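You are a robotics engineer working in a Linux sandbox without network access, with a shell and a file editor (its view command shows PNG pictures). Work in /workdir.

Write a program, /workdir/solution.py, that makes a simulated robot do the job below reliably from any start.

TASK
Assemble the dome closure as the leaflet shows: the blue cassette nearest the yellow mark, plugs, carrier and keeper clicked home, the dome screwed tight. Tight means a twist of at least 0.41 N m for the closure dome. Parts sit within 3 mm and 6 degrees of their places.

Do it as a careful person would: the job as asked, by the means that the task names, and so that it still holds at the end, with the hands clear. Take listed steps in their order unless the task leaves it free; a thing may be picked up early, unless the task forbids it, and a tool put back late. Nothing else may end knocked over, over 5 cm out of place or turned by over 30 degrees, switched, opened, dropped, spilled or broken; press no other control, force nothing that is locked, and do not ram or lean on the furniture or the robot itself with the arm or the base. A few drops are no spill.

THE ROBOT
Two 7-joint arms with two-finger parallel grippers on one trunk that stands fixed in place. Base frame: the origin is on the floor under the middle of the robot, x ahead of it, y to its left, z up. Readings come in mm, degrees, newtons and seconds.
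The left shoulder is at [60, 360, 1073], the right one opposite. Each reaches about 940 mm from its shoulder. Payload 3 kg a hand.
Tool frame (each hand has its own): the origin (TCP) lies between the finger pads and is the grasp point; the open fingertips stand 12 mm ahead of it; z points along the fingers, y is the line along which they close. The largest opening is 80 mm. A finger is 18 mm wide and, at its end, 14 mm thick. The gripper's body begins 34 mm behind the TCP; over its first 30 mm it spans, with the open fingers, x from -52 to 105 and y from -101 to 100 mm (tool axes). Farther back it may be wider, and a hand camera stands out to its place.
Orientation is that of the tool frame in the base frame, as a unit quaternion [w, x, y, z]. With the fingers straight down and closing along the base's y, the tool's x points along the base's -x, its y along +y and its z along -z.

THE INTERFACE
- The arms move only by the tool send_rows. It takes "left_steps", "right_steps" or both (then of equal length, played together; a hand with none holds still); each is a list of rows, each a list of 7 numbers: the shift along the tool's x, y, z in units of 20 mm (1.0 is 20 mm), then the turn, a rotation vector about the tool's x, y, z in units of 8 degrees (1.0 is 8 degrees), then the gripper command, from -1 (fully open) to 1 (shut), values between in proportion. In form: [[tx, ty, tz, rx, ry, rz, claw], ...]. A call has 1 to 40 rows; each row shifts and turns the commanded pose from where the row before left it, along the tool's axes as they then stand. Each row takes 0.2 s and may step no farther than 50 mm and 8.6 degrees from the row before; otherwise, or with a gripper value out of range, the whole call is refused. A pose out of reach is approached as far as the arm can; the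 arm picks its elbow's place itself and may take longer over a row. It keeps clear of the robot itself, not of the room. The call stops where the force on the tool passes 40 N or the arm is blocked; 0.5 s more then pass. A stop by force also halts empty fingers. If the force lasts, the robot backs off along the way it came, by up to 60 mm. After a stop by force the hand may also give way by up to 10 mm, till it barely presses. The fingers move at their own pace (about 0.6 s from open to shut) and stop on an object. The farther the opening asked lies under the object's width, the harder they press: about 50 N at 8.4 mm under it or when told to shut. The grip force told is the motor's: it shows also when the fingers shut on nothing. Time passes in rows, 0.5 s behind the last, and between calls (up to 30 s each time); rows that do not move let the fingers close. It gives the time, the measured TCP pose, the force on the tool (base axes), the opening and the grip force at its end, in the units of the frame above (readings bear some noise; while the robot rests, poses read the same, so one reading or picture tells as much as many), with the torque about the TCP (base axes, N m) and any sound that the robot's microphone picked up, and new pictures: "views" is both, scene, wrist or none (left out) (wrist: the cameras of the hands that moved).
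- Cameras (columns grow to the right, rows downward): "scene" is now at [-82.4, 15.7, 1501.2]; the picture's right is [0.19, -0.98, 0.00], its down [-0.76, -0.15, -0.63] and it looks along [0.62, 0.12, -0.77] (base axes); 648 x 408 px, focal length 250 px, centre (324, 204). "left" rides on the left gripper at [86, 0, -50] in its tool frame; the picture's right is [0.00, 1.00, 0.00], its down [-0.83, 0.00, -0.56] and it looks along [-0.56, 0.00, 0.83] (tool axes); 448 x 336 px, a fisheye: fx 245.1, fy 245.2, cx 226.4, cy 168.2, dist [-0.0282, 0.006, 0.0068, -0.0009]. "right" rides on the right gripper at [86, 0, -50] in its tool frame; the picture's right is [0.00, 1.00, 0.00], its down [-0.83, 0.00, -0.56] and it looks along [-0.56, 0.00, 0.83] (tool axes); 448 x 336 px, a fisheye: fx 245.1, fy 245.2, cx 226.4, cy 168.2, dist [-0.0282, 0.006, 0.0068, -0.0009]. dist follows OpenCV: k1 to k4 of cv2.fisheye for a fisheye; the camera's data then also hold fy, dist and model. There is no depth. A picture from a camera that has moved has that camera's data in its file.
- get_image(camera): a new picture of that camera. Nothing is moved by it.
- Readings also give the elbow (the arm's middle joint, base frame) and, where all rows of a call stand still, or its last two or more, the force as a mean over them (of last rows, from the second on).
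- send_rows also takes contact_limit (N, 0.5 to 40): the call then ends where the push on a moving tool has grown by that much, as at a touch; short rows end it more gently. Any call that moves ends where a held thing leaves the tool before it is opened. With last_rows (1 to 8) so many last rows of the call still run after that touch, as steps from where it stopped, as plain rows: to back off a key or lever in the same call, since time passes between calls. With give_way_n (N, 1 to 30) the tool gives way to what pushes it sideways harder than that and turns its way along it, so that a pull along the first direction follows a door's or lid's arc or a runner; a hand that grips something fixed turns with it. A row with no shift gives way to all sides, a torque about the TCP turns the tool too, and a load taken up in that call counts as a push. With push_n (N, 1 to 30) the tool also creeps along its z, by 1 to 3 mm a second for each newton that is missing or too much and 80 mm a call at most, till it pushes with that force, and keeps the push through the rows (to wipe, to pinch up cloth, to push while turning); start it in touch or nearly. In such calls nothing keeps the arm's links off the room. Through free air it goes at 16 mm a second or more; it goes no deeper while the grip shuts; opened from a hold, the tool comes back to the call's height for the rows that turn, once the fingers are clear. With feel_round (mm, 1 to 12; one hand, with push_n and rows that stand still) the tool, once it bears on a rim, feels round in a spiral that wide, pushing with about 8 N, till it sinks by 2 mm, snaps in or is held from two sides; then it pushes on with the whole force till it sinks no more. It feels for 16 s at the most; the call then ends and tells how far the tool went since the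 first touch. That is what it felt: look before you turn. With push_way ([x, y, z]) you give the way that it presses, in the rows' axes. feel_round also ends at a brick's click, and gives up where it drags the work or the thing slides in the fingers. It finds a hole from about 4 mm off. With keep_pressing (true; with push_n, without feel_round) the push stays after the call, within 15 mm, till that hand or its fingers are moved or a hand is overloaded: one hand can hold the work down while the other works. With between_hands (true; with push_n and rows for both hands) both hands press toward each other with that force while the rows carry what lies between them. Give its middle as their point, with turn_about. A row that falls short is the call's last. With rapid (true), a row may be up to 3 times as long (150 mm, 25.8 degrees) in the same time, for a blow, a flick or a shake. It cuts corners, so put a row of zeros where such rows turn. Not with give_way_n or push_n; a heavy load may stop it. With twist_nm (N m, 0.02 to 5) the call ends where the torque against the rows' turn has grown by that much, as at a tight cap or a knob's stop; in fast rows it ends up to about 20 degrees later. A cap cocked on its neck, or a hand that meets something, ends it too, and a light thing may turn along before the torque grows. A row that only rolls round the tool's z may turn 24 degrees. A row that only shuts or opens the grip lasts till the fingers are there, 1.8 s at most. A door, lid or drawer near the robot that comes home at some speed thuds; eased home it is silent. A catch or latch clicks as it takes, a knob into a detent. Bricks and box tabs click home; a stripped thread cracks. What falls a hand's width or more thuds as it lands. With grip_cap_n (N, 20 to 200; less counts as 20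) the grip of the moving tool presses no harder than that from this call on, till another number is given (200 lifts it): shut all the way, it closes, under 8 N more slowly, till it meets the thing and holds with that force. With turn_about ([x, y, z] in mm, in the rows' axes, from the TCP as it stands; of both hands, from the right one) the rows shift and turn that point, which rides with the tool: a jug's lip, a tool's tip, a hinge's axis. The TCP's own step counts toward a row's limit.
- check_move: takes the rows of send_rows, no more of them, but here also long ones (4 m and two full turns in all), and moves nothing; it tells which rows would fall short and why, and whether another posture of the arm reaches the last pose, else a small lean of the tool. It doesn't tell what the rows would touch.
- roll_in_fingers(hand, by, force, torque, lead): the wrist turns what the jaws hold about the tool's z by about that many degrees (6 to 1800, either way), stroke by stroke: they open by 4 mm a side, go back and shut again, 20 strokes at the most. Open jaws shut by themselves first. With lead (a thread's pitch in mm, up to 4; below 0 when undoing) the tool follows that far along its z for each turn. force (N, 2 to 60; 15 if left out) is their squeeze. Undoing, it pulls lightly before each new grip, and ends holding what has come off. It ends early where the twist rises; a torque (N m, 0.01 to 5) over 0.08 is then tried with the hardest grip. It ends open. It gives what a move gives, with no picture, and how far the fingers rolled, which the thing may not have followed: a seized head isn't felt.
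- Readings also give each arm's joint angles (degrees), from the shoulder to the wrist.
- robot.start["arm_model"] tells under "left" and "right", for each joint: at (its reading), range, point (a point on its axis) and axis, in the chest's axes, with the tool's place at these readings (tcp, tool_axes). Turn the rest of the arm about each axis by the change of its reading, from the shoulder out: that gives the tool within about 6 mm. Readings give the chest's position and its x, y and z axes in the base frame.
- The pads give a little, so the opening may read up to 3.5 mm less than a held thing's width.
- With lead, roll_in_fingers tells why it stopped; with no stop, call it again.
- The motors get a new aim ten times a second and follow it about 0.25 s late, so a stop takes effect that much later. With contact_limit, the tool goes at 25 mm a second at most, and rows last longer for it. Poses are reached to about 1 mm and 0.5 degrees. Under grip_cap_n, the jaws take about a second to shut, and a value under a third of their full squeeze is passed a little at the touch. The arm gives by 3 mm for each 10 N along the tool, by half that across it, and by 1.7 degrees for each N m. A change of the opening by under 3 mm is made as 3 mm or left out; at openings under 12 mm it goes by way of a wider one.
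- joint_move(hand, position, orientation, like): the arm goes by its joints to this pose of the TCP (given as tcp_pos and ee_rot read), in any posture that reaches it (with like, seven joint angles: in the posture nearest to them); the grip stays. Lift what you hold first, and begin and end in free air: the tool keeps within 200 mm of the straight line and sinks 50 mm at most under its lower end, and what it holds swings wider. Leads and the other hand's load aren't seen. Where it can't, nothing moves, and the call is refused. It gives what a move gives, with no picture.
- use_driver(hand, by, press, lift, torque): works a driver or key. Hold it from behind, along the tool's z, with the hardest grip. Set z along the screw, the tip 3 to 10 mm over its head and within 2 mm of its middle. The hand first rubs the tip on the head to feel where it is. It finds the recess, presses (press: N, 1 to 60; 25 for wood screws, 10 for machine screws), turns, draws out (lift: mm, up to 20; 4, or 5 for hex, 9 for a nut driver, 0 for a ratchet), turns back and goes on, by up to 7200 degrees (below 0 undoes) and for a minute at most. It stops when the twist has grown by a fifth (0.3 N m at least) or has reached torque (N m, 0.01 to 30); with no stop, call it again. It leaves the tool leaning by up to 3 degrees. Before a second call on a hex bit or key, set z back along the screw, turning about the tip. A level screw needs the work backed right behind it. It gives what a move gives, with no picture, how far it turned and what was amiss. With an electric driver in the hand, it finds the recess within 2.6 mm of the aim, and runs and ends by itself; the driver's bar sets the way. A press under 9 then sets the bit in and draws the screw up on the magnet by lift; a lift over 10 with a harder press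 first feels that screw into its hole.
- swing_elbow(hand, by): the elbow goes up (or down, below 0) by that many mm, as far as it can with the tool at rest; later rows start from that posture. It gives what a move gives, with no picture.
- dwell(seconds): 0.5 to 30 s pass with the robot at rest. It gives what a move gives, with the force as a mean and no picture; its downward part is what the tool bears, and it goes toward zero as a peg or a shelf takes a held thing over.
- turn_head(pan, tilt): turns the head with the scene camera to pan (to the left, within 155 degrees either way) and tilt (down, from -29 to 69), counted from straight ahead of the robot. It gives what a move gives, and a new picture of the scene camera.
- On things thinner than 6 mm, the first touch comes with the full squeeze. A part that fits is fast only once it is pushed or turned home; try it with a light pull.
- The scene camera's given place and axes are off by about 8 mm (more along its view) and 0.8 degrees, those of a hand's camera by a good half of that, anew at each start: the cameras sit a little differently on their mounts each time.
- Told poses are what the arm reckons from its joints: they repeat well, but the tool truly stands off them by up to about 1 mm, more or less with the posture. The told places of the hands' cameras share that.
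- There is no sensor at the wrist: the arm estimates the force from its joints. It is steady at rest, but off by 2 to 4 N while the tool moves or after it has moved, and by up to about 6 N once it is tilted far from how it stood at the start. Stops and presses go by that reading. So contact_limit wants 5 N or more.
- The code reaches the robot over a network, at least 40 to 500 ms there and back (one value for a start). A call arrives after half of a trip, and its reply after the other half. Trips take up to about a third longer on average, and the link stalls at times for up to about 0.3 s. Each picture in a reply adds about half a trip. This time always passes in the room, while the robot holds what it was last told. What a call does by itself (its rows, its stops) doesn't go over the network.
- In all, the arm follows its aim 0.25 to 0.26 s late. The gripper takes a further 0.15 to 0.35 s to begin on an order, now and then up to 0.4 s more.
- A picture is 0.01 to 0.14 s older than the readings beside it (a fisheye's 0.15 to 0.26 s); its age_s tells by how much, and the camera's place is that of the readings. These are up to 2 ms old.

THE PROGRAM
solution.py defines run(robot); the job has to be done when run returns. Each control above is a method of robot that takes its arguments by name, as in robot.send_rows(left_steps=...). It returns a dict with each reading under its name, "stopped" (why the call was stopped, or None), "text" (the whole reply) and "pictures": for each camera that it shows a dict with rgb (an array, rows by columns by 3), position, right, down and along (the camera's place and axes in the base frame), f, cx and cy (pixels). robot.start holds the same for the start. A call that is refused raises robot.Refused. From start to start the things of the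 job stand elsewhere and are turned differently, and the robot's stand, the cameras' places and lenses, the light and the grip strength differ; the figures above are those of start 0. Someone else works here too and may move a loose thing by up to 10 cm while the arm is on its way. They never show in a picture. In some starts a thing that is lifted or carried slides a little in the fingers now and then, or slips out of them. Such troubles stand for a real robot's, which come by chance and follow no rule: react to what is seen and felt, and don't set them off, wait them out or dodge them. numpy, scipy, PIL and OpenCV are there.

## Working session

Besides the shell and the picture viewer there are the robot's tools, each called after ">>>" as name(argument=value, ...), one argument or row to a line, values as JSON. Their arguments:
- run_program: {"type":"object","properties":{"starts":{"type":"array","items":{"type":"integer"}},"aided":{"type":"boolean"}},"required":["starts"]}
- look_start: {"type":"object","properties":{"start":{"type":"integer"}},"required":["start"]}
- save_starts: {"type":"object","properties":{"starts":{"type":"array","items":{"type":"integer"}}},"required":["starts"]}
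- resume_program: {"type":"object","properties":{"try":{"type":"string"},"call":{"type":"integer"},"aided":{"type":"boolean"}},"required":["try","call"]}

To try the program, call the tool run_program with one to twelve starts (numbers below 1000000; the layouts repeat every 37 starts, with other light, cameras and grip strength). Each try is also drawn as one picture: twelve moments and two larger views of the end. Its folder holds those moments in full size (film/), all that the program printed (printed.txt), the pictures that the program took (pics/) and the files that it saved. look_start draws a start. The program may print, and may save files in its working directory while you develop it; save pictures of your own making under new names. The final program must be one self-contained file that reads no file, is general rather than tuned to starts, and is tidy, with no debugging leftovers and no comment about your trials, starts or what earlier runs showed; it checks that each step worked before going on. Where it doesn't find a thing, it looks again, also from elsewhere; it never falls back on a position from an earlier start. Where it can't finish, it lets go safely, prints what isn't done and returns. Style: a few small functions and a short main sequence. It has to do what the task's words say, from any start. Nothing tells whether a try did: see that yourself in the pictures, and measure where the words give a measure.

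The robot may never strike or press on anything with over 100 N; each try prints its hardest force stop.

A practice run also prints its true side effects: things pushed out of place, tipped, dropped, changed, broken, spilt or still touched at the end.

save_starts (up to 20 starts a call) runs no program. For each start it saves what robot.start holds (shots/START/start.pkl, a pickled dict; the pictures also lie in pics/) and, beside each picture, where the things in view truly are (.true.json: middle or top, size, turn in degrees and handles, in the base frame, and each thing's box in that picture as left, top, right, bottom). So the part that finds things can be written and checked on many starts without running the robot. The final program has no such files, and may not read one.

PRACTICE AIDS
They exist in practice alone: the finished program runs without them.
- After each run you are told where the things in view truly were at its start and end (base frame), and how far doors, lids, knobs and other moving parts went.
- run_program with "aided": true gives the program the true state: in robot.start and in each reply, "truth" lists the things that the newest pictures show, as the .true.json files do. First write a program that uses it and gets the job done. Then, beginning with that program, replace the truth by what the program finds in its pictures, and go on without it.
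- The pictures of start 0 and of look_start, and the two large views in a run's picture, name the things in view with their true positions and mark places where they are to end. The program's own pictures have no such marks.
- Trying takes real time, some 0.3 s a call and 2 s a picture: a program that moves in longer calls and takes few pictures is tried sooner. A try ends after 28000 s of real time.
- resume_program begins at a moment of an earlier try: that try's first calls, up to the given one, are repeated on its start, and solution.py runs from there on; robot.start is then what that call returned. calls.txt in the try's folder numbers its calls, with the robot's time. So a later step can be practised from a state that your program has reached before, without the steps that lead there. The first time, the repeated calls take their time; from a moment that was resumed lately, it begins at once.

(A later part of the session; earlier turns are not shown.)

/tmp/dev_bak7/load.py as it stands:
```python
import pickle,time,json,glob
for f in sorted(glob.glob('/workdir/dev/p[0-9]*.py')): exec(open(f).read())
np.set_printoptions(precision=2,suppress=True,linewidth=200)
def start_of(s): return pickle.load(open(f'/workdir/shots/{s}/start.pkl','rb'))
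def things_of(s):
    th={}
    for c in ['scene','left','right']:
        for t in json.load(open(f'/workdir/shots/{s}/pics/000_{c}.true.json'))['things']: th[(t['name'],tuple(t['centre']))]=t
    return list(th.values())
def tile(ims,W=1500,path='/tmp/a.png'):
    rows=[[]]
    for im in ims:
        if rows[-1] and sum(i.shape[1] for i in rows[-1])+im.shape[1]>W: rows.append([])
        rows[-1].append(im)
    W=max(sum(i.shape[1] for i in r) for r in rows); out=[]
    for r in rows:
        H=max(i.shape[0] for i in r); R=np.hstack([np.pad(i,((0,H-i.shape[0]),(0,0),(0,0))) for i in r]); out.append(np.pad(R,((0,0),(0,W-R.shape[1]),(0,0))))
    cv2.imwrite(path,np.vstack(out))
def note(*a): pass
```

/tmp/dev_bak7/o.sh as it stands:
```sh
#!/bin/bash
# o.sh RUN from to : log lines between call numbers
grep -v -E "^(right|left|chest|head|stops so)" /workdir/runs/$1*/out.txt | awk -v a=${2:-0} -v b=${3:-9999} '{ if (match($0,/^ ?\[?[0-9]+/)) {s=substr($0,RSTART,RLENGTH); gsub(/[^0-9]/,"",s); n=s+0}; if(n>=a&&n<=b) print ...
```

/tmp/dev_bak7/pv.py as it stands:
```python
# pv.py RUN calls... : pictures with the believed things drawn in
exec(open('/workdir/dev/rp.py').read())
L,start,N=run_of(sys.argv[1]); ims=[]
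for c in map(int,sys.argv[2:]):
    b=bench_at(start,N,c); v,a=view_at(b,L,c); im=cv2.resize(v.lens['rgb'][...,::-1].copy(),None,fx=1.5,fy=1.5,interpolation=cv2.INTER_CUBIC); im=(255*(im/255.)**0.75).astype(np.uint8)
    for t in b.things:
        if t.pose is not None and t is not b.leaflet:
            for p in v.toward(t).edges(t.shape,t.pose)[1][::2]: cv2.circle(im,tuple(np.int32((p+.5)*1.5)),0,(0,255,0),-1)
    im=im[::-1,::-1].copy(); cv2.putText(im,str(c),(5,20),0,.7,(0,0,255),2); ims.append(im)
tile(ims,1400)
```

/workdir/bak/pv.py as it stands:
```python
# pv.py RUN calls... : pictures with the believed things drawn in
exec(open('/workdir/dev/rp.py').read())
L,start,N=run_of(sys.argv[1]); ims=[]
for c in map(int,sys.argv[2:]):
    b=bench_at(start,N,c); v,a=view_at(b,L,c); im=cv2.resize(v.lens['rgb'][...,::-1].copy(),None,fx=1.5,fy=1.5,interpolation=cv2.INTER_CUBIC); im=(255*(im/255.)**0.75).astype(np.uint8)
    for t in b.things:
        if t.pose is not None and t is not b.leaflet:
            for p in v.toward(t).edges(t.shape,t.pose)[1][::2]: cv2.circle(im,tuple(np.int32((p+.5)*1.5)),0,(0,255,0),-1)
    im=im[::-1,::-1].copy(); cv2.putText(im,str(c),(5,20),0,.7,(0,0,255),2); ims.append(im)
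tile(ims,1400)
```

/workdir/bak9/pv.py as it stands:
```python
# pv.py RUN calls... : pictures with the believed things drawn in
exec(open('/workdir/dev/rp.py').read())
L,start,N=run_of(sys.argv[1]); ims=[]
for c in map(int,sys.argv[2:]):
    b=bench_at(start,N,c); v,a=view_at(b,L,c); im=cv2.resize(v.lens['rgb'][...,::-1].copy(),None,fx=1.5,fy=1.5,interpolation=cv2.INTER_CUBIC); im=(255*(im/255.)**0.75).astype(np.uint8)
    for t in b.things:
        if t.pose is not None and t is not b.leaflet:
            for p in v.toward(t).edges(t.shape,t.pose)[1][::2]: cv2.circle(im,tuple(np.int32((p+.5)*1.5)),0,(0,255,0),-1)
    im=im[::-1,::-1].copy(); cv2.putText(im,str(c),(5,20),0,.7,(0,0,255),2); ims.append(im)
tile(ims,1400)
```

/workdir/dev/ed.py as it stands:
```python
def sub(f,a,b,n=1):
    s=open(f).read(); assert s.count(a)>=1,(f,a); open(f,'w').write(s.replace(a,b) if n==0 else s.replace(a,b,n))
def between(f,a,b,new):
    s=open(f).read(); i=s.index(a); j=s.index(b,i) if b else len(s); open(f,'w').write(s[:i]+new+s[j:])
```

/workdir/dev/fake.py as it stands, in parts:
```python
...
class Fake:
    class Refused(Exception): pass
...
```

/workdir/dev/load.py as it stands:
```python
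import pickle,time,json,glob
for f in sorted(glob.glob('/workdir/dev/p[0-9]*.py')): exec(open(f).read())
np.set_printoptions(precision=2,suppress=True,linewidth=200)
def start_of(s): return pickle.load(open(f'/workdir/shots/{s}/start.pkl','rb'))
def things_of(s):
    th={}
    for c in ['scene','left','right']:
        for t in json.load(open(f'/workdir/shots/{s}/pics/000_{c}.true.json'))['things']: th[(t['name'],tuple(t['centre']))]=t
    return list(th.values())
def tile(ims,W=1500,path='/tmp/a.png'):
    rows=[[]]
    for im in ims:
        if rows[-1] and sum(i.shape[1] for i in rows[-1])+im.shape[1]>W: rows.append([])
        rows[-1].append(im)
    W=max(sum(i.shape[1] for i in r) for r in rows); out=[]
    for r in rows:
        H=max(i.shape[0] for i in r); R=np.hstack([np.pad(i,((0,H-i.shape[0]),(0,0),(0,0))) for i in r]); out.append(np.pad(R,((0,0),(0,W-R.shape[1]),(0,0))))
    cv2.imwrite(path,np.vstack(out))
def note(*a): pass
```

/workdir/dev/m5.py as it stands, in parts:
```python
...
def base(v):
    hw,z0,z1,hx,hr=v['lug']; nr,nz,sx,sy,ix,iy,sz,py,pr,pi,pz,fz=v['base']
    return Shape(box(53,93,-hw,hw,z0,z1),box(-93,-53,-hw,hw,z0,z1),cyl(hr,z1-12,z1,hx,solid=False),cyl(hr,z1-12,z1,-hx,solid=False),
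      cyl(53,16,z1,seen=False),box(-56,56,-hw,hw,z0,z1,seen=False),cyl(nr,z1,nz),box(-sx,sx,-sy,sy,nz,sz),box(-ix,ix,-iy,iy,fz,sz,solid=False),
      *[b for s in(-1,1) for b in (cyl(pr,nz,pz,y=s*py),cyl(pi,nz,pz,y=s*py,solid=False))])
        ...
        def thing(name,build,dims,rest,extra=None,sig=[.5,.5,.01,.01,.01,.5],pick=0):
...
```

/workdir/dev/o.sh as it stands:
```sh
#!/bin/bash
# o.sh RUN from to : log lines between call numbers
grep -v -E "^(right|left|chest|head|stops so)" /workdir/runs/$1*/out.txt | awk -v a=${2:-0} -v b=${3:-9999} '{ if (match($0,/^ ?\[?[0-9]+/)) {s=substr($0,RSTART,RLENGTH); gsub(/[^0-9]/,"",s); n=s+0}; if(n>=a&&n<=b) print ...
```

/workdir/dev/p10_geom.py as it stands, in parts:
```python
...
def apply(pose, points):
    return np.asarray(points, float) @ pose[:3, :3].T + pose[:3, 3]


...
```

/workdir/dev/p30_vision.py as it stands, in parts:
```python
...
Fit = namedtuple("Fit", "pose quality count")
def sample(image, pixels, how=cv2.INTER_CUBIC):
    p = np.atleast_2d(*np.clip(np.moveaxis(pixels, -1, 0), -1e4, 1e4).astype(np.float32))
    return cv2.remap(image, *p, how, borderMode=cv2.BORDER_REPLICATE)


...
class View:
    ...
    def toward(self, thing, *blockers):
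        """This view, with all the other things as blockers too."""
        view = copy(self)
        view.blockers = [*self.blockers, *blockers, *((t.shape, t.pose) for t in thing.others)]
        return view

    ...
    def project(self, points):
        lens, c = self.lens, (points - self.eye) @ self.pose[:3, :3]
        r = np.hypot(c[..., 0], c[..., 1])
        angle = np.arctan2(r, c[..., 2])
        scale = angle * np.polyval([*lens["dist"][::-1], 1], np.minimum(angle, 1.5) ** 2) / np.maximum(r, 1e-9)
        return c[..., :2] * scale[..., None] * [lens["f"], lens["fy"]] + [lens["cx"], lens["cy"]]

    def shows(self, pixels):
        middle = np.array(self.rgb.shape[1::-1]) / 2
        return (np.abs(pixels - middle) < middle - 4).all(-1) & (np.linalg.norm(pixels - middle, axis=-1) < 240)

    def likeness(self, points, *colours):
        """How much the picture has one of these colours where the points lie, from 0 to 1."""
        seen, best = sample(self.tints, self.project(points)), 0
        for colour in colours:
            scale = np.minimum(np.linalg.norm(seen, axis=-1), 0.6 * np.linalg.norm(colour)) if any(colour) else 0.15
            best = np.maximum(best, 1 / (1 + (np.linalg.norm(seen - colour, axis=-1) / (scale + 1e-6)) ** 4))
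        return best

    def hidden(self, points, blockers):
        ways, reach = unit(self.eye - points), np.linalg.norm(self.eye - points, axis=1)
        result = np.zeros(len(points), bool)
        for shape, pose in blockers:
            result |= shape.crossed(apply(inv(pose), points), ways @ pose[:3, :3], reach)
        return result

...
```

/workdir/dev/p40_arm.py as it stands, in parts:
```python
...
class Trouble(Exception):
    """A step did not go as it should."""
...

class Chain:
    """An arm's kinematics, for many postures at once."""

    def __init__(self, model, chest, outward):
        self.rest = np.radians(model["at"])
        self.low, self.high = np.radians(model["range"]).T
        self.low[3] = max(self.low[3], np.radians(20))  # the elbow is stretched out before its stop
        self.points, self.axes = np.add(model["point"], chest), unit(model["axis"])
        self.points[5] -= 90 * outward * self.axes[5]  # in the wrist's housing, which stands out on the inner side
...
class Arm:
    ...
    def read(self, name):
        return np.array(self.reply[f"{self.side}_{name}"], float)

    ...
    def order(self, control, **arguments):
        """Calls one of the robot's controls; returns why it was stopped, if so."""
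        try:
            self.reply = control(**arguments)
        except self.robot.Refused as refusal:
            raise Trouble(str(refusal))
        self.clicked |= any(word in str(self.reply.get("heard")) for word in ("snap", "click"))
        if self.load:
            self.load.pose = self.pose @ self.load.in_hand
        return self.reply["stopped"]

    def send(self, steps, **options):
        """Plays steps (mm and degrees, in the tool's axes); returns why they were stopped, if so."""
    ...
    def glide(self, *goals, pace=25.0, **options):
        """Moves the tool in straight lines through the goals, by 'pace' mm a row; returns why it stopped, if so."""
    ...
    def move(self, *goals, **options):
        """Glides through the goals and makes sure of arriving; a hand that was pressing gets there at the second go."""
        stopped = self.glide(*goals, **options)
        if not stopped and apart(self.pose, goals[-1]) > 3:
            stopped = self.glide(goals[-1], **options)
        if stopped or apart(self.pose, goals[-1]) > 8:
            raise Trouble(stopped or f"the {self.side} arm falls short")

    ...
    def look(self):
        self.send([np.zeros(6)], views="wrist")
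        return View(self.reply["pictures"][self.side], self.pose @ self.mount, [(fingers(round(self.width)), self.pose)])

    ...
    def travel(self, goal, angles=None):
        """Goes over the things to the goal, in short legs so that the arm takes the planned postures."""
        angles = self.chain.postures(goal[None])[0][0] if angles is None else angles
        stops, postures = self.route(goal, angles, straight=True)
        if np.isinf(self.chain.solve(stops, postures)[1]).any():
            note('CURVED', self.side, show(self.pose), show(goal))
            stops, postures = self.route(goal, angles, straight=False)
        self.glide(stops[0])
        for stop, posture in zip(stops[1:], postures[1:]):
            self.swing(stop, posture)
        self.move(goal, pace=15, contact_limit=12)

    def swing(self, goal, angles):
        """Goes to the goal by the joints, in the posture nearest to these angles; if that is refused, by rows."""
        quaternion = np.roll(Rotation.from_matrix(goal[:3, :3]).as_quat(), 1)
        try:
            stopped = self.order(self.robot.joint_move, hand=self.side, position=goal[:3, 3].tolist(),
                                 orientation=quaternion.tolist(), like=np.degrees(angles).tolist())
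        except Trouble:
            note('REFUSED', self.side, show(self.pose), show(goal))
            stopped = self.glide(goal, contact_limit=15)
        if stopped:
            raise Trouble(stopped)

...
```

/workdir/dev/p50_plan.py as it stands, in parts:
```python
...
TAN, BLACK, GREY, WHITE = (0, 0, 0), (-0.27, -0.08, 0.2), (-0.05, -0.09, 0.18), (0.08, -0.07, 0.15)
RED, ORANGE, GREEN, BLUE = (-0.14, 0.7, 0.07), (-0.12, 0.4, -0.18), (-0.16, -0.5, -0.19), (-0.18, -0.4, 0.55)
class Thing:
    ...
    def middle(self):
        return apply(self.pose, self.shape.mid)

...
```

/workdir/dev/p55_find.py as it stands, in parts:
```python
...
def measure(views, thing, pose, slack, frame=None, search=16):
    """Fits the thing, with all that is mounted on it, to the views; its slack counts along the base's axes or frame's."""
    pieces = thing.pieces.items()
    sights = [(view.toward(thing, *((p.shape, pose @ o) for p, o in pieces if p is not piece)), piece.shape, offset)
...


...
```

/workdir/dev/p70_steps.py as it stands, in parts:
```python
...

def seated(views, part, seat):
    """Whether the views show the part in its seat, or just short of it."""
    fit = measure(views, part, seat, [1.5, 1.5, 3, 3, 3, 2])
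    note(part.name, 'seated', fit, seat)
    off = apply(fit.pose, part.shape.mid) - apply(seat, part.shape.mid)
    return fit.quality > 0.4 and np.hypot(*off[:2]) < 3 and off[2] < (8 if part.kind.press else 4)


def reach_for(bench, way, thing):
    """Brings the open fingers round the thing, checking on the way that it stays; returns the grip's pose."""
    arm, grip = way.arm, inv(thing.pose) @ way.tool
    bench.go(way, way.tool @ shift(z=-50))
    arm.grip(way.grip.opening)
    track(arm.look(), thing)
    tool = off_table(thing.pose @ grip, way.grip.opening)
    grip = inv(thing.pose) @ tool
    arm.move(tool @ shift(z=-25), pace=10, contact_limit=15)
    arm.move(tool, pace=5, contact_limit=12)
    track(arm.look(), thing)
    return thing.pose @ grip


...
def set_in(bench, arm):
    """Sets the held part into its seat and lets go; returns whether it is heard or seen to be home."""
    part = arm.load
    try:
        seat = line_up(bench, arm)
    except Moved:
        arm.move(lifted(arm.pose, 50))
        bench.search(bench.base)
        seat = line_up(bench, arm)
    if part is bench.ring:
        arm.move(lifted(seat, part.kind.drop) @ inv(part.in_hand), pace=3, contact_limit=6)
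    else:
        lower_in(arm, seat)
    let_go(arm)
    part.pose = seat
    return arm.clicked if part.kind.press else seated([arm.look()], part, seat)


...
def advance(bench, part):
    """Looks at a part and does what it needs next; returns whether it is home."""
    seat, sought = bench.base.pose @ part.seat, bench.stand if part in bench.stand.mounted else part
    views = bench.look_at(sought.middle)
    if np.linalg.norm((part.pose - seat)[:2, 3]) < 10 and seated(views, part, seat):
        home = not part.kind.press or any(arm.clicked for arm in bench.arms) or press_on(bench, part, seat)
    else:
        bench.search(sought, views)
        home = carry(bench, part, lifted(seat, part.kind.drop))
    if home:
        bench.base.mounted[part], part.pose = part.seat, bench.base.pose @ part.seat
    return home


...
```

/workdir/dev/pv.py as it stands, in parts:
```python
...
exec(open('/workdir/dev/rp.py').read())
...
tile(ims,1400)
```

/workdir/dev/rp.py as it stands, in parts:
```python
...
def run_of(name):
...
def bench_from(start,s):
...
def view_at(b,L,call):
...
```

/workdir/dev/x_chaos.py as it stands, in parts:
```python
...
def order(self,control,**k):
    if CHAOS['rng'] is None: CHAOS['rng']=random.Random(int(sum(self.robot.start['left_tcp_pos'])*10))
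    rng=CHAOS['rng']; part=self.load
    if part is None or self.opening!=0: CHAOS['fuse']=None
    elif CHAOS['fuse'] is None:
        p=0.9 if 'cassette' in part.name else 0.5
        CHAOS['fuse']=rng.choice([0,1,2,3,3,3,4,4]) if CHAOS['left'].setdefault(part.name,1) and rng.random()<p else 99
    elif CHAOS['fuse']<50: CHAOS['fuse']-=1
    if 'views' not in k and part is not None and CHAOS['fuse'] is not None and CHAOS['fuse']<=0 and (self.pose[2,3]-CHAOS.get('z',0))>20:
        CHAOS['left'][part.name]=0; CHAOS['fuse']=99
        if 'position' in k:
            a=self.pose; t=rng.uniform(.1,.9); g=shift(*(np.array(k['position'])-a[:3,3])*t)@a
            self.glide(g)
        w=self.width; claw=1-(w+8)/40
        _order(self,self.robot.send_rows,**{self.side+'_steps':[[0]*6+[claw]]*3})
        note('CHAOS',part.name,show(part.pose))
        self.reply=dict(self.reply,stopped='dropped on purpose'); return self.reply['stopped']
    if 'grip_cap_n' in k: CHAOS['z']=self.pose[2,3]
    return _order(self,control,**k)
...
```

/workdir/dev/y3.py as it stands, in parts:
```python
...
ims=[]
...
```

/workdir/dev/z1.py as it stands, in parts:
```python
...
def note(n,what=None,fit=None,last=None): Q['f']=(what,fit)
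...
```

```bash
cd /workdir/dev; export OMP_NUM_THREADS=1 OPENBLAS_NUM_THREADS=1
cat > z4.py <<'E'
exec(open('/workdir/dev/rp.py').read())
def tinted(views,thing,pose):
    points,normals=thing.shape.facets; shares=[]
    for view in (v.toward(thing) for v in views):
        spots=apply(pose,points)
        seen=view.shows(view.project(spots))&~view.hidden(apply(pose,points+1.5*normals),[(thing.shape,pose),*view.blockers])
        shares+=list(view.likeness(spots,thing.colour)[0][seen])
    return np.mean(shares) if shares else 0,len(shares)
import collections; A=collections.defaultdict(list); ctx=collections.Counter()
for d in sorted(sum((glob.glob(f'/workdir/runs/{r}*') for r in sys.argv[1:]),[])):
    try: L,start,N=run_of(d.split('/')[-1])
    except Exception as e: continue
    for rec,s in N:
        if isinstance(rec,tuple) and rec[1]=='seated' and L[s['n']-1][2].get('pictures'):
            b=bench_from(start,s); v,a=view_at(b,L,s['n']); t=b.T[rec[0]]; f=Fit(*rec[2]); seat=rec[3]
            tr=rec[4]; err=np.linalg.norm(apply(seat,t.shape.mid)-tr[0]['centre']) if tr else 999
            off=apply(f.pose,t.shape.mid)-apply(seat,t.shape.mid); ok=f.quality>0.4 and np.hypot(*off[:2])<3 and off[2]<(8 if t.kind.press else 4)
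            c,n=tinted([v],t,f.pose); A[t.name.split()[-1]].append((c,n,f.quality,ok,err,d[-12:],s['n']))
for k,v in A.items():
    good=[x for x in v if x[4]<6]; print(k,len(good),'colour',np.percentile([x[0] for x in good],[0,5,50]) if good else '','n',min([x[1] for x in good],default=0),'q',np.percentile([x[2] for x in good],[0,5,50]) if good else '')
    for x in v:
        if x[4]>=6 or not x[3]: print('    ',f'c{x[0]:.2f} n{x[1]} q{x[2]:.2f}',x[3],round(x[4]),x[5],x[6])
E
python z4.py 035 036 037 038 039 041 042
grep -h -o "stopped.*left the tool" ../runs/03*/out.txt | wc -l
```

```text
ring 47 colour [0.73 0.74 0.82] n 64 q [0.61 0.67 0.74]
     c0.91 n85 q0.64 True 11 /036_start55 109
     c0.04 n100 q0.23 False 164 039_start112 114
     c0.03 n96 q0.24 False 270 039_start113 115
     c0.03 n92 q0.20 False 333 042_start131 112
cassette 112 colour [0.01 0.43 0.71] n 11 q [0.   0.6  0.82]
     c0.93 n13 q0.00 False 1 /036_start62 459
     c0.05 n86 q0.22 False 134 039_start111 479
     c0.04 n86 q0.24 False 159 039_start113 377
     c0.05 n86 q0.27 False 208 039_start115 467
     c0.05 n85 q0.16 False 176 039_start116 404
     c0.07 n83 q0.51 True 357 042_start133 973
     c0.06 n84 q0.19 False 196 042_start134 753
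     c0.02 n70 q0.09 False 183 042_start134 866
     c0.05 n89 q0.44 True 180 042_start135 395
     c0.02 n31 q0.35 False 245 042_start155 734
     c0.09 n22 q0.30 False 250 042_start155 830
dome 35 colour [0.  0.  0.9] n 33 q [0.46 0.55 0.65]
     c0.17 n94 q0.49 True 279 042_start132 735
plug 9 colour [0.94 0.94 0.98] n 90 q [0.36 0.39 0.67]
     c0.05 n95 q0.35 False 151 039_start114 202
     c0.07 n95 q0.38 False 194 039_start115 275
     c0.04 n96 q0.39 False 152 042_start131 235
     c0.94 n102 q0.36 False 3 042_start133 223
     c0.04 n97 q0.53 True 59 042_start133 330
     c0.03 n97 q0.34 False 58 042_start133 354
carrier 0 colour  n 0 q 
     c0.08 n63 q0.17 False 172 042_start134 641
keeper 0 colour  n 0 q 
     c0.04 n103 q0.44 True 232 042_start135 834
     c0.02 n132 q0.26 False 365 042_start155 945
23
```

```bash
cd /workdir/dev; export OMP_NUM_THREADS=1 OPENBLAS_NUM_THREADS=1
python - <<'E'
s=open('z4.py').read()
s=s.replace("A[t.name.split()[-1]].append(","(err<6 and c<0.5 and ims.append((print(t.name,d[-12:],s['n'],round(c,2),n,sample(v.tints,v.project(apply(f.pose,t.shape.mid+t.shape.half*[0,0,1]))[None])),cv2.resize(v.lens['rgb'][::-1,::-1,::-1].copy(),None,fx=.9,fy=.9))[1])); A[t.name.split()[-1]].append(").replace("import collections;","ims=[]; import collections;").split("for k,v in A.items")[0]+"tile(ims[:16],1650)\n"
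open('z5.py','w').write(s)
E
python z5.py 035 036 037 038 039 041 042
```

```text
orange cassette /036_start55 395 0.49 85 [[[-0.11  0.42 -0.38]]]
dome /036_start55 500 0.0 33 [[[0.09 0.   0.01]]]
orange cassette /036_start56 465 0.47 78 [[[-0.1   0.48 -0.5 ]]]
orange cassette /036_start64 366 0.41 13 [[[-0.1   0.42 -0.33]]]
orange cassette /036_start70 296 0.08 11 [[[-0.3   0.43 -1.06]]]
orange cassette /037_start43 355 0.14 11 [[[-0.3   0.35 -0.8 ]]]
dome /037_start43 573 0.21 46 [[[-0.26 -0.01 -0.  ]]]
orange cassette /037_start47 454 0.44 13 [[[-0.09  0.41 -0.29]]]
orange cassette /037_start54 346 0.46 76 [[[-0.08  0.45 -0.5 ]]]
orange cassette /037_start56 421 0.46 77 [[[-0.11  0.49 -0.51]]]
orange cassette /037_start73 369 0.5 84 [[[-0.16  0.48 -0.46]]]
orange cassette /038_start79 344 0.4 13 [[[-0.07  0.36 -0.24]]]
dome /038_start82 523 0.01 40 [[[-0.03 -0.02  0.06]]]
dome /038_start87 447 0.09 33 [[[-0.13  0.    0.01]]]
orange cassette /038_start88 376 0.5 78 [[[-0.1   0.42 -0.3 ]]]
dome /038_start96 551 0.03 33 [[[-0.03  0.03  0.01]]]
dome /038_start97 546 0.0 34 [[[0.04 0.02 0.07]]]
orange cassette 042_start132 603 0.49 79 [[[-0.01  0.02 -0.  ]]]
orange cassette 042_start155 780 0.03 12 [[[-0.05  0.02  0.01]]]
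blue cassette 042_start155 880 0.01 12 [[[-0.04 -0.03  0.23]]]
dome 042_start155 1139 0.01 40 [[[0.08 0.01 0.  ]]]
```

View /tmp/a.png

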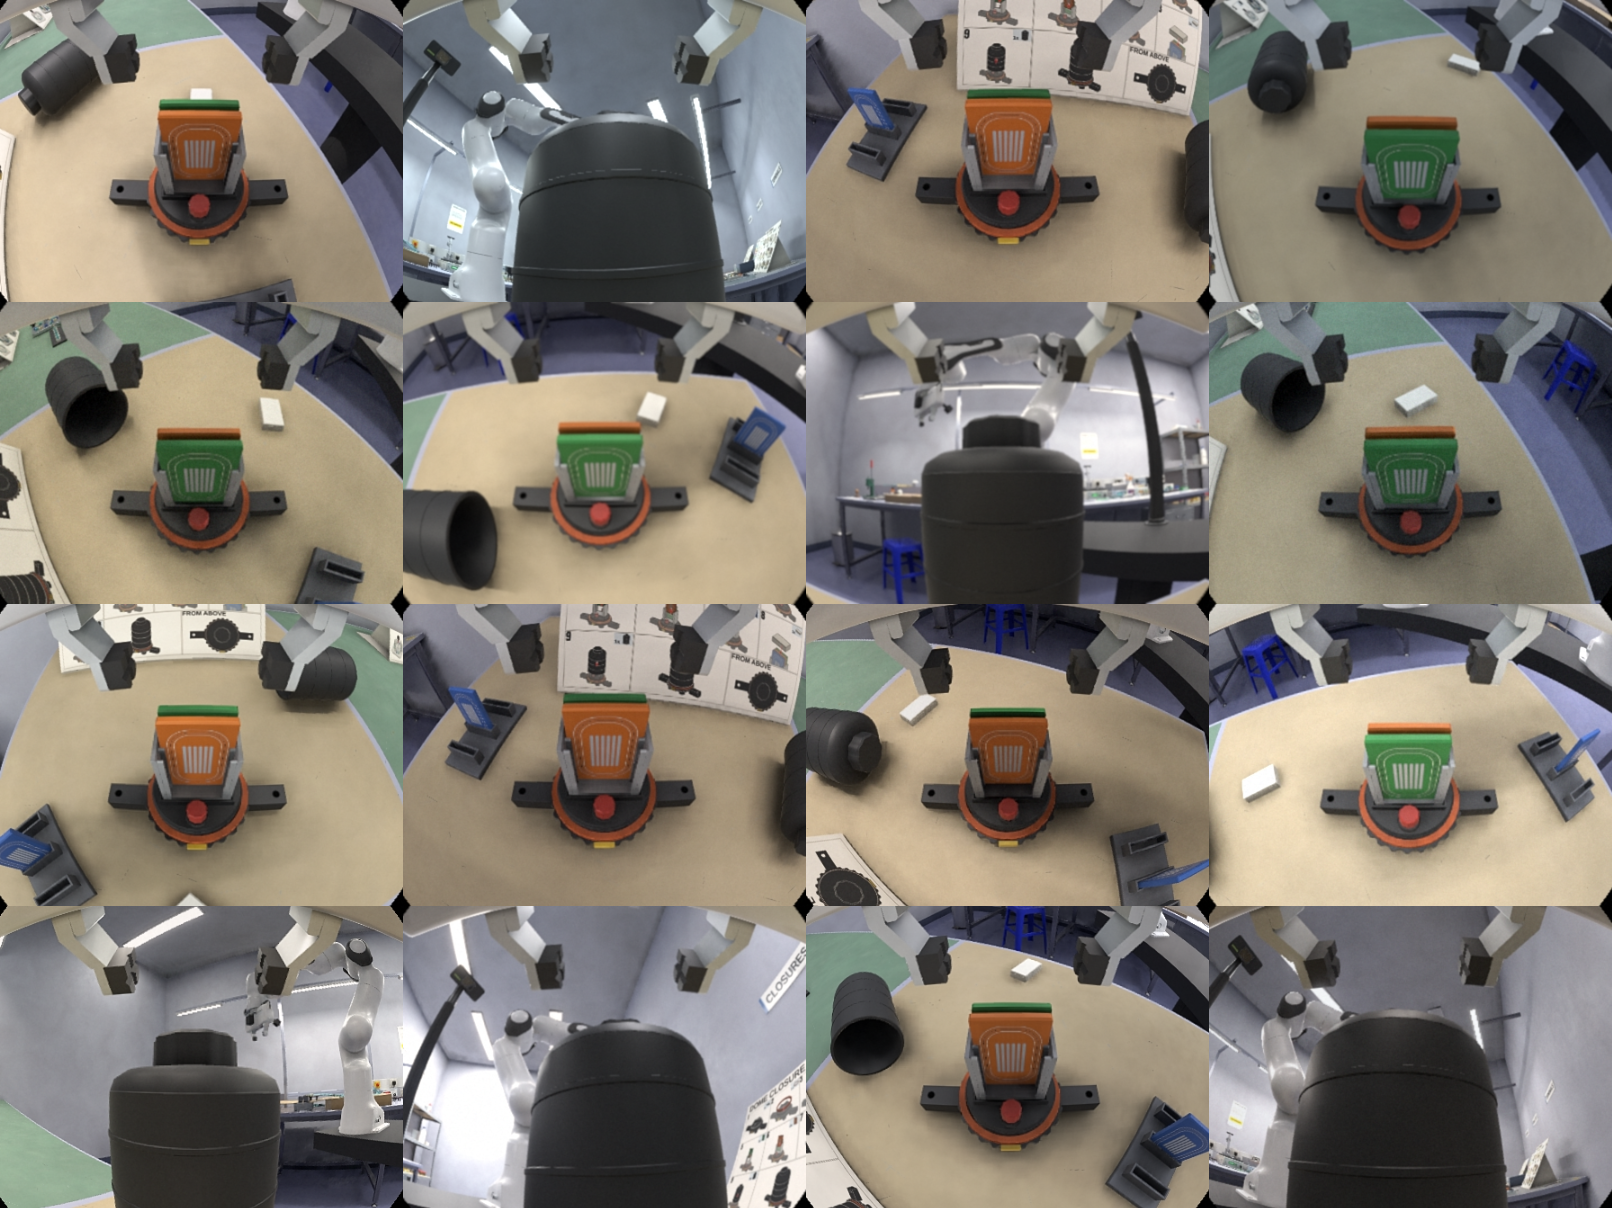

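```bash
cd /workdir/dev; export OMP_NUM_THREADS=1 OPENBLAS_NUM_THREADS=1
./o.sh 042_start155 772 790 | head; ./o.sh 042_start155 876 886; ./o.sh 042_start133 215 232; ./o.sh 042_start133 300 400; python pv.py 042_start155 780 880 734 830
```

```text
 773 orange cassette held q0.90 n87 [-0. 0. -0.1 0. 0.3 -0.1] E[1. -0. 0.]
 773 orange cassette loose q0.90 n87 [-0.1 0. -0. 0. 0.4 -0.1] E[1. -0. 0.]
 773 base tracked q0.59 n120 [0.6 -0.7 -0.2 -0. 0. 0.5] E[1. -1. -0.]
 775 orange cassette held q0.89 n75 [-0. 0. -0.1 0.1 0.3 -0.1] E[1. -0. 0.]
 775 orange cassette loose q0.89 n75 [-0. 0. -0.1 0.1 0.3 -0.1] E[1. -0. 0.]
 775 base tracked q0.61 n146 [-0.3 0.2 0. -0. 0. -0.3] E[1. -1. -0.]
[777] in (0, 0) [315.1 154.9 874.2] F[-1. 2. -1.] w47.9 touch 
 777 off [-0.4 0.4 0.4 0. 0.1 -0.2]
 780 orange cassette seated q0.70 n46 [0.2 -0.3 0.5 -0.6 0.2 -0. ] E[1. -0. 0.]
 786 stand found q0.73 n473 [1.9 0.2 0. -0.1 0. -0.1] E[2. 0. -0.]
[877] in (0, 0) [307.8 160. 872.9] F[-1. 1. 0.] w47.9 touch 
 877 off [0.1 0.3 0.1 -0. -0.1 0.2]
 880 blue cassette seated q0.71 n46 [0.6 -0.4 0.7 -1.1 -0.1 0. ] E[0. -1. 1.]
 223 first plug seated q0.36 n115 [1.3 0.5 1.2 -0.6 1. 0. ] E[-1. 0. 1.]
[306] TROUBLE [557.9 45.3 830.4] F[-2. -1. 1.] w0.0 
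[306] TROUBLE [300.2 -659.3 1130. ] F[0. -1. 1.] w79.7 
 325 base found q0.65 n784 [-0.1 1.5 -0. -0. -0. 1.9] E[-1. -1. -0.]
 330 second plug seated q0.53 n95 [-0. 1.4 -1.5 -0.6 -0.1 -0. ] E[5. -57. -2.]
 345 base tracked q0.58 n728 [0.3 0.4 0. -0. 0. 0. ] E[-0. -0. -0.]
 354 second plug seated q0.34 n86 [-0.6 -0.9 -1.5 0.4 -0. 0. ] E[4. -59. -2.]
 374 second plug found q0.59 n445 [-179.1 -26.7 -61.2 77.2 -46.2 0.1] E[-0. 1. -0.]
 374 second plug fallen c0.66 1/33 q0.66 n444 [371.7 11.7 748.6 -61.8 -73.8 -61.8] E[-0. 0. 1.]
 374 PLAN second plug right [0] 2.2 direct
 382 second plug tracked q0.66 n143 [0.1 0.7 -0.1 0.3 0. 0. ] E[-0. 1. 0.]
 385 second plug tracked q0.63 n133 [-0. -0.1 0. 0.1 0. 0. ] E[-0. 1. 1.]
 388 second plug held q0.82 n76 [-0. 0. -0. -0. -0.2 0. ] E[-0. 0. 0.]
 388 second plug loose q0.81 n75 [0.2 0. -0.2 0. -0.9 -0. ] E[-0. 0. 1.]
 394 second plug held q0.79 n76 [-0. -0.1 0.1 0. -0.3 0. ] E[-0. -0. 0.]
 394 second plug loose q0.84 n74 [-0.4 -0.1 0.4 -0. -1.2 0. ] E[1. -0. 0.]
 394 base tracked q0.29 n544 [1.9 -2.9 0.6 0. -0. 1.3] E[-6. -2. 0.]
 396 second plug held q0.67 n76 [0. -0.1 0.1 0.1 -0. -0. ] E[-1. -0. -0.]
 396 second plug loose q0.67 n74 [-0.1 -0.1 0.2 0. -1.1 -0. ] E[-0. -0. 0.]
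 396 base tracked q0.33 n520 [0.9 0.5 0. 0. 0. -0.7] E[-6. -2. 0.]
[398] in (0, 0) [548.6 40.3 813.6] F[-2. -1. -1.] w14.4 touch 
 398 off [-0.4 -0.6 6.9 0.1 0.1 0.2]
[399] push12 [548.6 40.4 813.5] F[-2. -3. 12.] w14.4 
```

View /tmp/a.png

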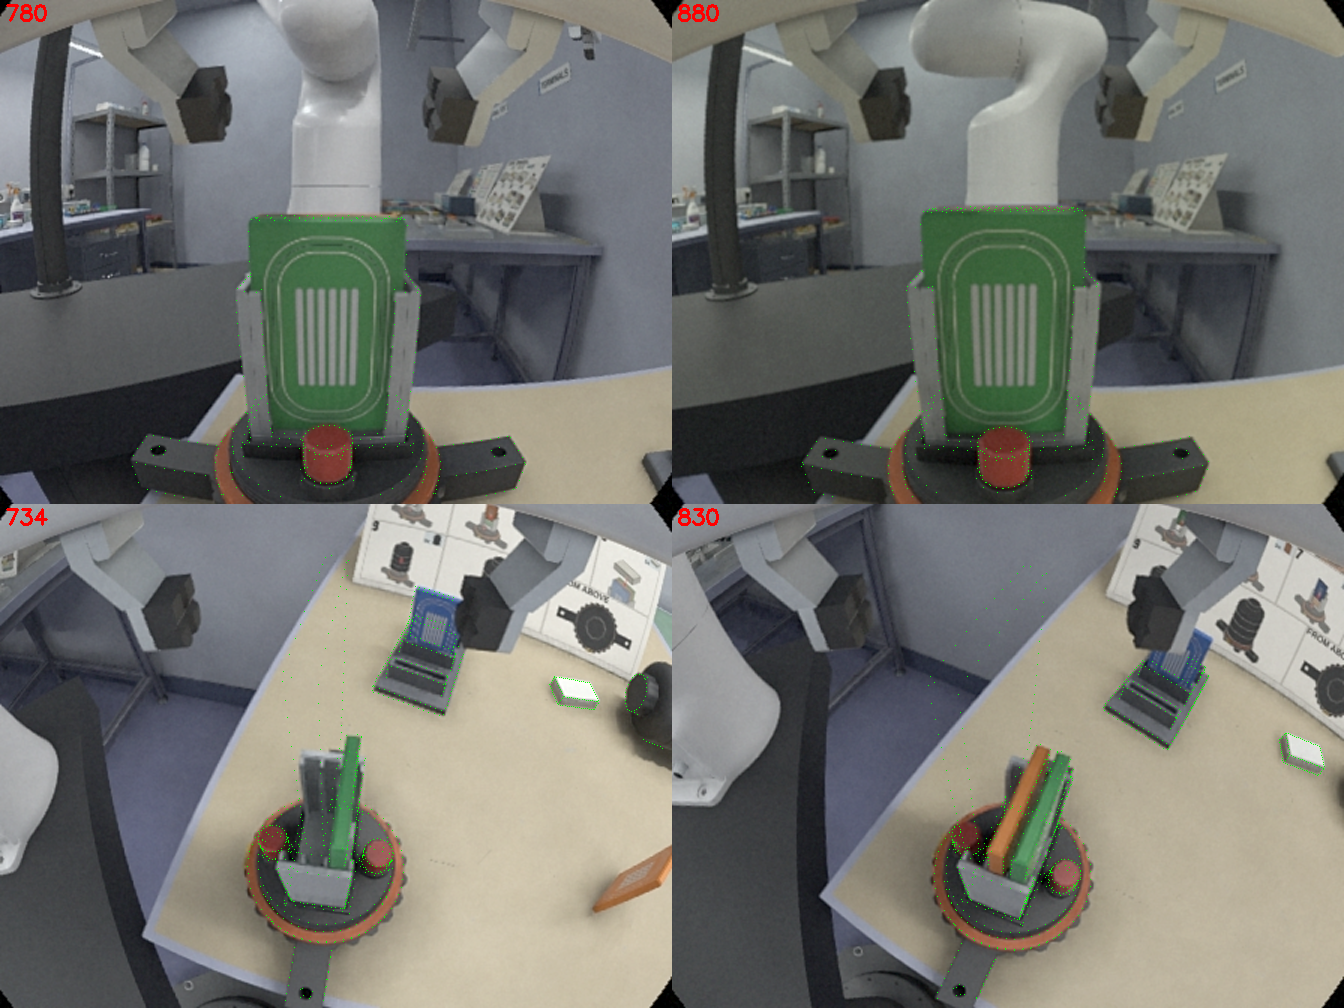

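```bash
cd /workdir/dev; export OMP_NUM_THREADS=1 OPENBLAS_NUM_THREADS=1
./o.sh 042_start133 190 300 | head -40
```

```text
 191 first plug tracked q0.62 n144 [0.2 -0.6 -0.1 0.4 -0. -0. ] E[-1. -0. -0.]
 194 first plug tracked q0.47 n135 [0.1 -0.1 -0.2 -0.1 -0. 0. ] E[-1. -0. -0.]
 197 first plug held q0.73 n79 [-0.1 -0.2 -0.2 0.1 -0.1 -0. ] E[0. -1. -1.]
 197 first plug loose q0.75 n74 [1. -0.1 -1. 0. -0.9 -0. ] E[0. -0. 0.]
 206 first plug held q0.76 n78 [-0.2 -0.1 -0.2 0.1 -0.1 -0.1] E[-1. 1. 1.]
 206 first plug loose q0.80 n91 [-0.4 -0.1 -0.1 0.1 1.5 -0. ] E[-1. 1. 1.]
 206 base tracked q0.49 n459 [0.7 -1.1 0.4 -0. -0. 0.1] E[0. -1. 0.]
 208 first plug held q0.70 n79 [-0.1 -0.3 -0.1 0.1 -0.2 -0. ] E[-0. 1. 1.]
 208 first plug loose q0.74 n76 [0.1 -0.2 -0.1 0.1 -1.6 -0.1] E[-0. 1. 1.]
 208 base tracked q0.53 n469 [-0.2 0.1 -0.2 -0. -0. 0.2] E[-0. -0. 0.]
[210] in (0, 0) [552.5 91.9 807.6] F[3. 0. 1.] w14.5 touch 
 210 off [0.9 -0.4 1.4 -0. 0.1 0.1]
[211] push12 [552.8 92. 807.4] F[-0. -1. 11.] w14.5 
[212] push22 [553. 92.3 807.3] F[-3. -4. 21.] w14.5 
[213] push30 [553.3 92.3 807. ] F[-6. -6. 29.] w14.4 
[214] shove [554.8 92.6 807.7] F[1. -2. 6.] w14.4 the force on the tool passed i
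 223 first plug seated q0.36 n115 [1.3 0.5 1.2 -0.6 1. 0. ] E[-1. 0. 1.]
 242 first plug found q0.64 n340 [2.1 0.9 0.1 0. 0. 0. ] E[-0. 0. -1.]
 242 first plug fallen c0.86 25/33 q0.64 n343 [548.6 97.3 785. -0. -0. 89.6] E[-0. 0. -0.]
 242 PLAN first plug left [1] 1.0 direct
 259 first plug tracked q0.80 n109 [-0.3 0.3 -0. -0. 0. -0. ] E[-1. 1. -0.]
 262 first plug tracked q0.72 n109 [0.4 -0.5 0.4 0. 0. -0. ] E[-0. 0. 0.]
 265 first plug held q0.38 n78 [-0. -0.1 -0. 0. -0.2 0. ] E[0. -1. -0.]
 265 first plug loose q0.58 n79 [-1. 0.1 0.8 -0. -2.7 -0. ] E[0. -2. -1.]
 270 first plug held q0.59 n87 [0.1 0.1 0.2 -0.1 0.2 -0. ] E[2. -1. -1.]
 270 first plug loose q0.61 n87 [-0. 0. 0.5 -0.1 -0.2 -0. ] E[2. -1. -2.]
 270 base tracked q0.57 n492 [1.2 0.5 -0.3 0. -0. -1.8] E[0. -1. -0.]
 272 first plug held q0.46 n85 [0.1 -0.1 0.1 0. 0.2 0. ] E[1. -2. -1.]
 272 first plug loose q0.50 n85 [1.2 -0.1 -0.7 -0. -0.5 0. ] E[0. -1. 0.]
 272 base tracked q0.59 n467 [0.4 -0.3 -0.1 0. 0. -0.4] E[1. -1. -0.]
[274] in (0, 0) [548.7 98.1 807.3] F[-1. -1. 0.] w14.8 touch 
 274 off [0.1 -0.4 0.7 -0.2 0. 0.2]
[275] push12 [549. 97.8 806.9] F[-3. 1. 11.] w14.8 
[276] push22 [548.9 97.6 805.8] F[-6. 3. 20.] w14.8 heard: snap
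 284 second plug found q0.78 n144 [0.2 0.2 -0. -2.6 -0. -0. ] E[-0. -0. -0.]
 284 PLAN second plug left [0] 1.7 direct
 292 second plug tracked q0.70 n144 [0.4 1. -0.1 -0.9 -0. 0. ] E[0. 1. -0.]
 295 second plug tracked q0.70 n148 [0.4 -0. 0.2 -0.7 0. -0. ] E[0. 1. -0.]
 298 second plug held q0.80 n92 [0. -0.1 0. 0. 0.2 -0. ] E[-0. 1. -0.]
 298 second plug loose q0.81 n92 [-0.3 -0.1 0.2 0. 0.6 -0. ] E[-0. 1. -1.]
```

```bash
cd /workdir/dev; export OMP_NUM_THREADS=1 OPENBLAS_NUM_THREADS=1
cat > z6.py <<'E'
exec(open('/workdir/dev/rp.py').read())
PAL=np.array([TAN,BLACK,GREY,WHITE,RED,ORANGE,GREEN,BLUE])
def tinted(view,thing,pose):
    points,normals=thing.shape.facets; view=view.toward(thing); px=view.project(apply(pose,points))
    seen=view.shows(px)&~view.hidden(apply(pose,points+1.5*normals),[(thing.shape,pose),*view.blockers])
    if not seen.any(): return 0,0,0
    t=sample(view.tints,px[seen])[0]
    near=np.linalg.norm(t[:,None]-PAL,axis=-1)
    return view.likeness(apply(pose,points[seen]),thing.colour).mean(),np.mean(np.linalg.norm(t-thing.colour,axis=-1)<=near.min(1)+0.03),seen.sum()
import collections; A=collections.defaultdict(list)
for d in sorted(sum((glob.glob(f'/workdir/runs/{r}*') for r in sys.argv[1:]),[])):
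    try: L,start,N=run_of(d.split('/')[-1])
    except Exception as e: continue
    if d[-12:] in('042_start133','042_start135','042_start132'): continue
    for rec,s in N:
        if isinstance(rec,tuple) and rec[1]=='found' and L[s['n']-1][2].get('pictures') and s['spots'] is not None:
            b=bench_from(start,s); v,a=view_at(b,L,s['n'])
            if np.hypot(*(a.pose[:2,3]-b.base.middle[:2]))>110: continue
            M=list(b.base.mounted); nxt=[p for p in b.parts if p not in M][:1]
            for t in M[-1:]+nxt:
                pose=b.base.pose@(b.base.mounted.get(t,t.seat)); f=measure([v],t,pose,[1.5,1.5,3,3,3,2])
                A[t.name.split()[0] if 'cass' in t.name else t.name.split()[-1],t in M].append((*tinted(v,t,f.pose),f.quality))
for k,v in sorted(A.items()):
    v=np.array(v); P=[0,5,50] if k[1] else [100,95,50]
    print(k,len(v),'like',np.percentile(v[:,0],P),'near',np.percentile(v[:,1],P),'n',v[:,2].min(),'q',np.percentile(v[:,3],P))
E
python z6.py 035 036 037 038 039 041 042
```

```text
('blue', False) 10 like [0.06 0.06 0.03] near [0. 0. 0.] n 7.0 q [0.93 0.86 0.54]
('blue', True) 12 like [0.48 0.56 0.75] near [0.5  0.55 0.73] n 3.0 q [0.64 0.66 0.8 ]
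('carrier', False) 8 like [0.2  0.19 0.12] near [0.03 0.03 0.  ] n 80.0 q [0.36 0.32 0.17]
('carrier', True) 68 like [0.7  0.79 0.9 ] near [0.75 0.84 0.94] n 32.0 q [0.51 0.55 0.69]
('dome', False) 16 like [0.28 0.26 0.21] near [0.33 0.28 0.2 ] n 75.0 q [0.44 0.43 0.38]
('dome', True) 16 like [0.8  0.83 0.91] near [0.86 0.87 0.96] n 72.0 q [0.33 0.35 0.48]
('green', False) 68 like [0.18 0.07 0.05] near [0.15 0.03 0.  ] n 55.0 q [0.69 0.54 0.3 ]
('green', True) 4 like [0.61 0.63 0.73] near [0.59 0.62 0.82] n 36.0 q [0.65 0.66 0.7 ]
('keeper', False) 12 like [0.11 0.08 0.03] near [0.04 0.03 0.01] n 84.0 q [0.51 0.5  0.33]
('keeper', True) 16 like [0.69 0.74 0.86] near [0.6  0.66 0.8 ] n 116.0 q [0.65 0.71 0.83]
('orange', False) 4 like [0.01 0.01 0.01] near [0. 0. 0.] n 11.0 q [0.72 0.71 0.54]
('orange', True) 10 like [0.45 0.49 0.61] near [0.69 0.72 0.83] n 14.0 q [0.7  0.72 0.84]
('plug', False) 61 like [0.96 0.12 0.03] near [0.99 0.   0.  ] n 0.0 q [0.71 0.6  0.35]
('plug', True) 37 like [0.32 0.45 0.95] near [0.3  0.41 0.98] n 32.0 q [0.08 0.24 0.61]
('ring', False) 17 like [0.94 0.82 0.04] near [0.99 0.93 0.  ] n 84.0 q [0.79 0.39 0.24]
('ring', True) 32 like [0.61 0.73 0.89] near [0.66 0.9  0.98] n 71.0 q [0.38 0.52 0.75]
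```

```bash
cd /workdir/dev; export OMP_NUM_THREADS=1 OPENBLAS_NUM_THREADS=1
cat > z7.py <<'E'
exec(open('/workdir/dev/rp.py').read())
for d in sorted(sum((glob.glob(f'/workdir/runs/{r}*') for r in sys.argv[1:]),[])):
    try: L=pickle.load(open(d+'/log.pkl','rb'))
    except Exception: continue
    for c,(n,k,r) in enumerate(L,1):
        if 'left the tool' in str(r['stopped']):
            s='left' if 'left_steps' in k else 'right' if 'right_steps' in k else k.get('hand')
            print(d[-12:],c,n,{a:b for a,b in k.items() if a in('contact_limit','push_n','views','grip_cap_n')},'claw',k.get(s+'_steps',[[9]])[0][-1],'w',L[c-2][2][s+'_width'],r[s+'_width'],'z',r[s+'_tcp_pos'][2],list(r.get('pictures') or []),r.get('heard'))
E
python z7.py 03 04
```

```text
/030_start41 45 send_rows {} claw 1.0 w 5.6 0.0 z 803.8 [] None
/031_start41 77 send_rows {} claw 1.0 w 14.4 0.0 z 807.8 [] None
/031_start41 174 send_rows {} claw 1.0 w 58.0 20.7 z 826.0 [] None
/031_start41 260 send_rows {} claw 1.0 w 58.0 16.4 z 818.5 [] None
/031_start41 465 send_rows {} claw 1.0 w 46.8 2.9 z 828.1 [] None
/031_start52 47 send_rows {} claw 1.0 w 5.8 0.7 z 798.7 [] None
/034_start39 111 joint_move {} claw 9 w 21.1 0.0 z 788.1 [] None
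/034_start55 357 send_rows {} claw 1.0 w 48.8 38.9 z 857.9 [] None
/036_start55 85 joint_move {} claw 9 w 5.6 0.0 z 839.4 [] None
/037_start68 519 joint_move {} claw 9 w 4.4 0.0 z 850.5 [] None
/037_start72 131 joint_move {} claw 9 w 14.7 0.0 z 815.4 [] None
/038_start81 238 joint_move {} claw 9 w 57.0 12.0 z 844.1 [] None
/038_start81 336 joint_move {} claw 9 w 48.3 15.3 z 892.2 [] None
/038_start85 232 send_rows {} claw 1.0 w 21.2 0.0 z 801.2 [] None
/038_start88 89 send_rows {'contact_limit': 8} claw 1.0 w 5.3 0.7 z 813.7 [] None
/038_start96 94 joint_move {} claw 9 w 6.0 0.0 z 831.9 [] None
040_start120 469 joint_move {} claw 9 w 6.1 0.0 z 815.5 [] None
040_start123 402 joint_move {} claw 9 w 5.5 0.0 z 844.1 [] None
041_start133 247 joint_move {} claw 9 w 14.4 0.0 z 836.3 [] None
041_start134 382 send_rows {} claw 1.0 w 14.5 0.0 z 801.5 [] None
041_start135 201 joint_move {} claw 9 w 14.6 0.0 z 829.0 [] None
042_start134 395 joint_move {} claw 9 w 14.8 0.0 z 800.0 [] None
042_start135 412 send_rows {} claw 1.0 w 48.7 38.9 z 853.6 [] None
042_start155 80 send_rows {} claw 1.0 w 5.7 0.0 z 788.6 [] None
```

```bash
cd /workdir/dev; export OMP_NUM_THREADS=1 OPENBLAS_NUM_THREADS=1
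python - <<'E'
from ed import *
sub('p40_arm.py','''class Chain:''','''class Refused(Trouble):
    """The robot won't make a move."""


class Chain:''')
sub('p40_arm.py','''            raise Trouble(str(refusal))''','''            raise Refused(str(refusal))''')
sub('p40_arm.py','''            self.load.pose = self.pose @ self.load.in_hand
''','''            self.load.pose = self.pose @ self.load.in_hand
            if "left the tool" in str(self.reply["stopped"]):
                raise Trouble(f"the {self.load.name} has slipped out of the fingers")
''')
sub('p40_arm.py','''        except Trouble:
            note('REFUSED\'''','''        except Refused:
            note('REFUSED\'''')
sub('p40_arm.py','''        self.glide(stops[0])
''','''        if self.glide(stops[0]):
            raise Trouble(self.reply["stopped"])
''')
between('p70_steps.py','def seated','def reach_for','''def coloured(view, thing, pose):
    """The share of the thing's visible surface that has its colour, if it has this pose."""
    (points, normals), blockers = thing.shape.facets, view.toward(thing, (thing.shape, pose)).blockers
    points = apply(pose, points[~view.hidden(apply(pose, points + 1.5 * normals), blockers)])
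    points = points[view.shows(view.project(points))]
    return view.likeness(points, thing.colour).mean() if len(points) else 0


def seated(view, part, seat):
    """Whether the view shows the part in its seat, or just short of it."""
    fit = measure([view], part, seat, [1.5, 1.5, 3, 3, 3, 2])
    note(part.name, 'seated', fit, seat); note('   colour', round(coloured(view, part, fit.pose), 2))
    off = apply(fit.pose, part.shape.mid) - apply(seat, part.shape.mid)
    return fit.quality > 0.33 and coloured(view, part, fit.pose) > 0.35 and \\
        np.hypot(*off[:2]) < 3 and off[2] < (8 if part.kind.press else 4)


''')
sub('p70_steps.py','seated([arm.look()], part, seat)','seated(arm.look(), part, seat)')
sub('p70_steps.py','and seated(views, part, seat):','and any(seated(view, part, seat) for view in views):')
sub('x_chaos.py',"""        self.reply=dict(self.reply,stopped='dropped on purpose'); return self.reply['stopped']
""","""        raise Trouble('dropped on purpose')
""")
E
grep -n "CHAOS green\|green cassette fallen\|ROOM" ../runs/042_start131/out.txt | sed -E 's/ +/ /g' | head -5
```

```text
115: 427 CHAOS green cassette [ 631.4 103.5 861.3 -0.1 0.3 -117.4]
121: 472 green cassette fallen c0.43 16/33 q0.66 n513 [684.3 92.3 760.9 10.4 -94.7 -51.4] E[ 1. 0. -1.]
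127: 526 green cassette fallen c0.34 4/33 q0.61 n507 [683.5 91.6 759.4 10.4 -93.6 -52.3] E[ 0. -0. -2.]
133: 570 green cassette fallen c0.40 12/33 q0.71 n512 [683.5 91.8 759.3 10.3 -94.2 -52.2] E[ 0. 0. -2.]
139: 627 green cassette fallen c0.41 32/33 q0.55 n513 [683. 92. 759.4 10.6 -94.1 -51.9] E[-0. 0. -2.]
```

```bash
cd /workdir/dev; export OMP_NUM_THREADS=1 OPENBLAS_NUM_THREADS=1; python pv.py 042_start131 472 526 570 627
```

```text
(no output)
```

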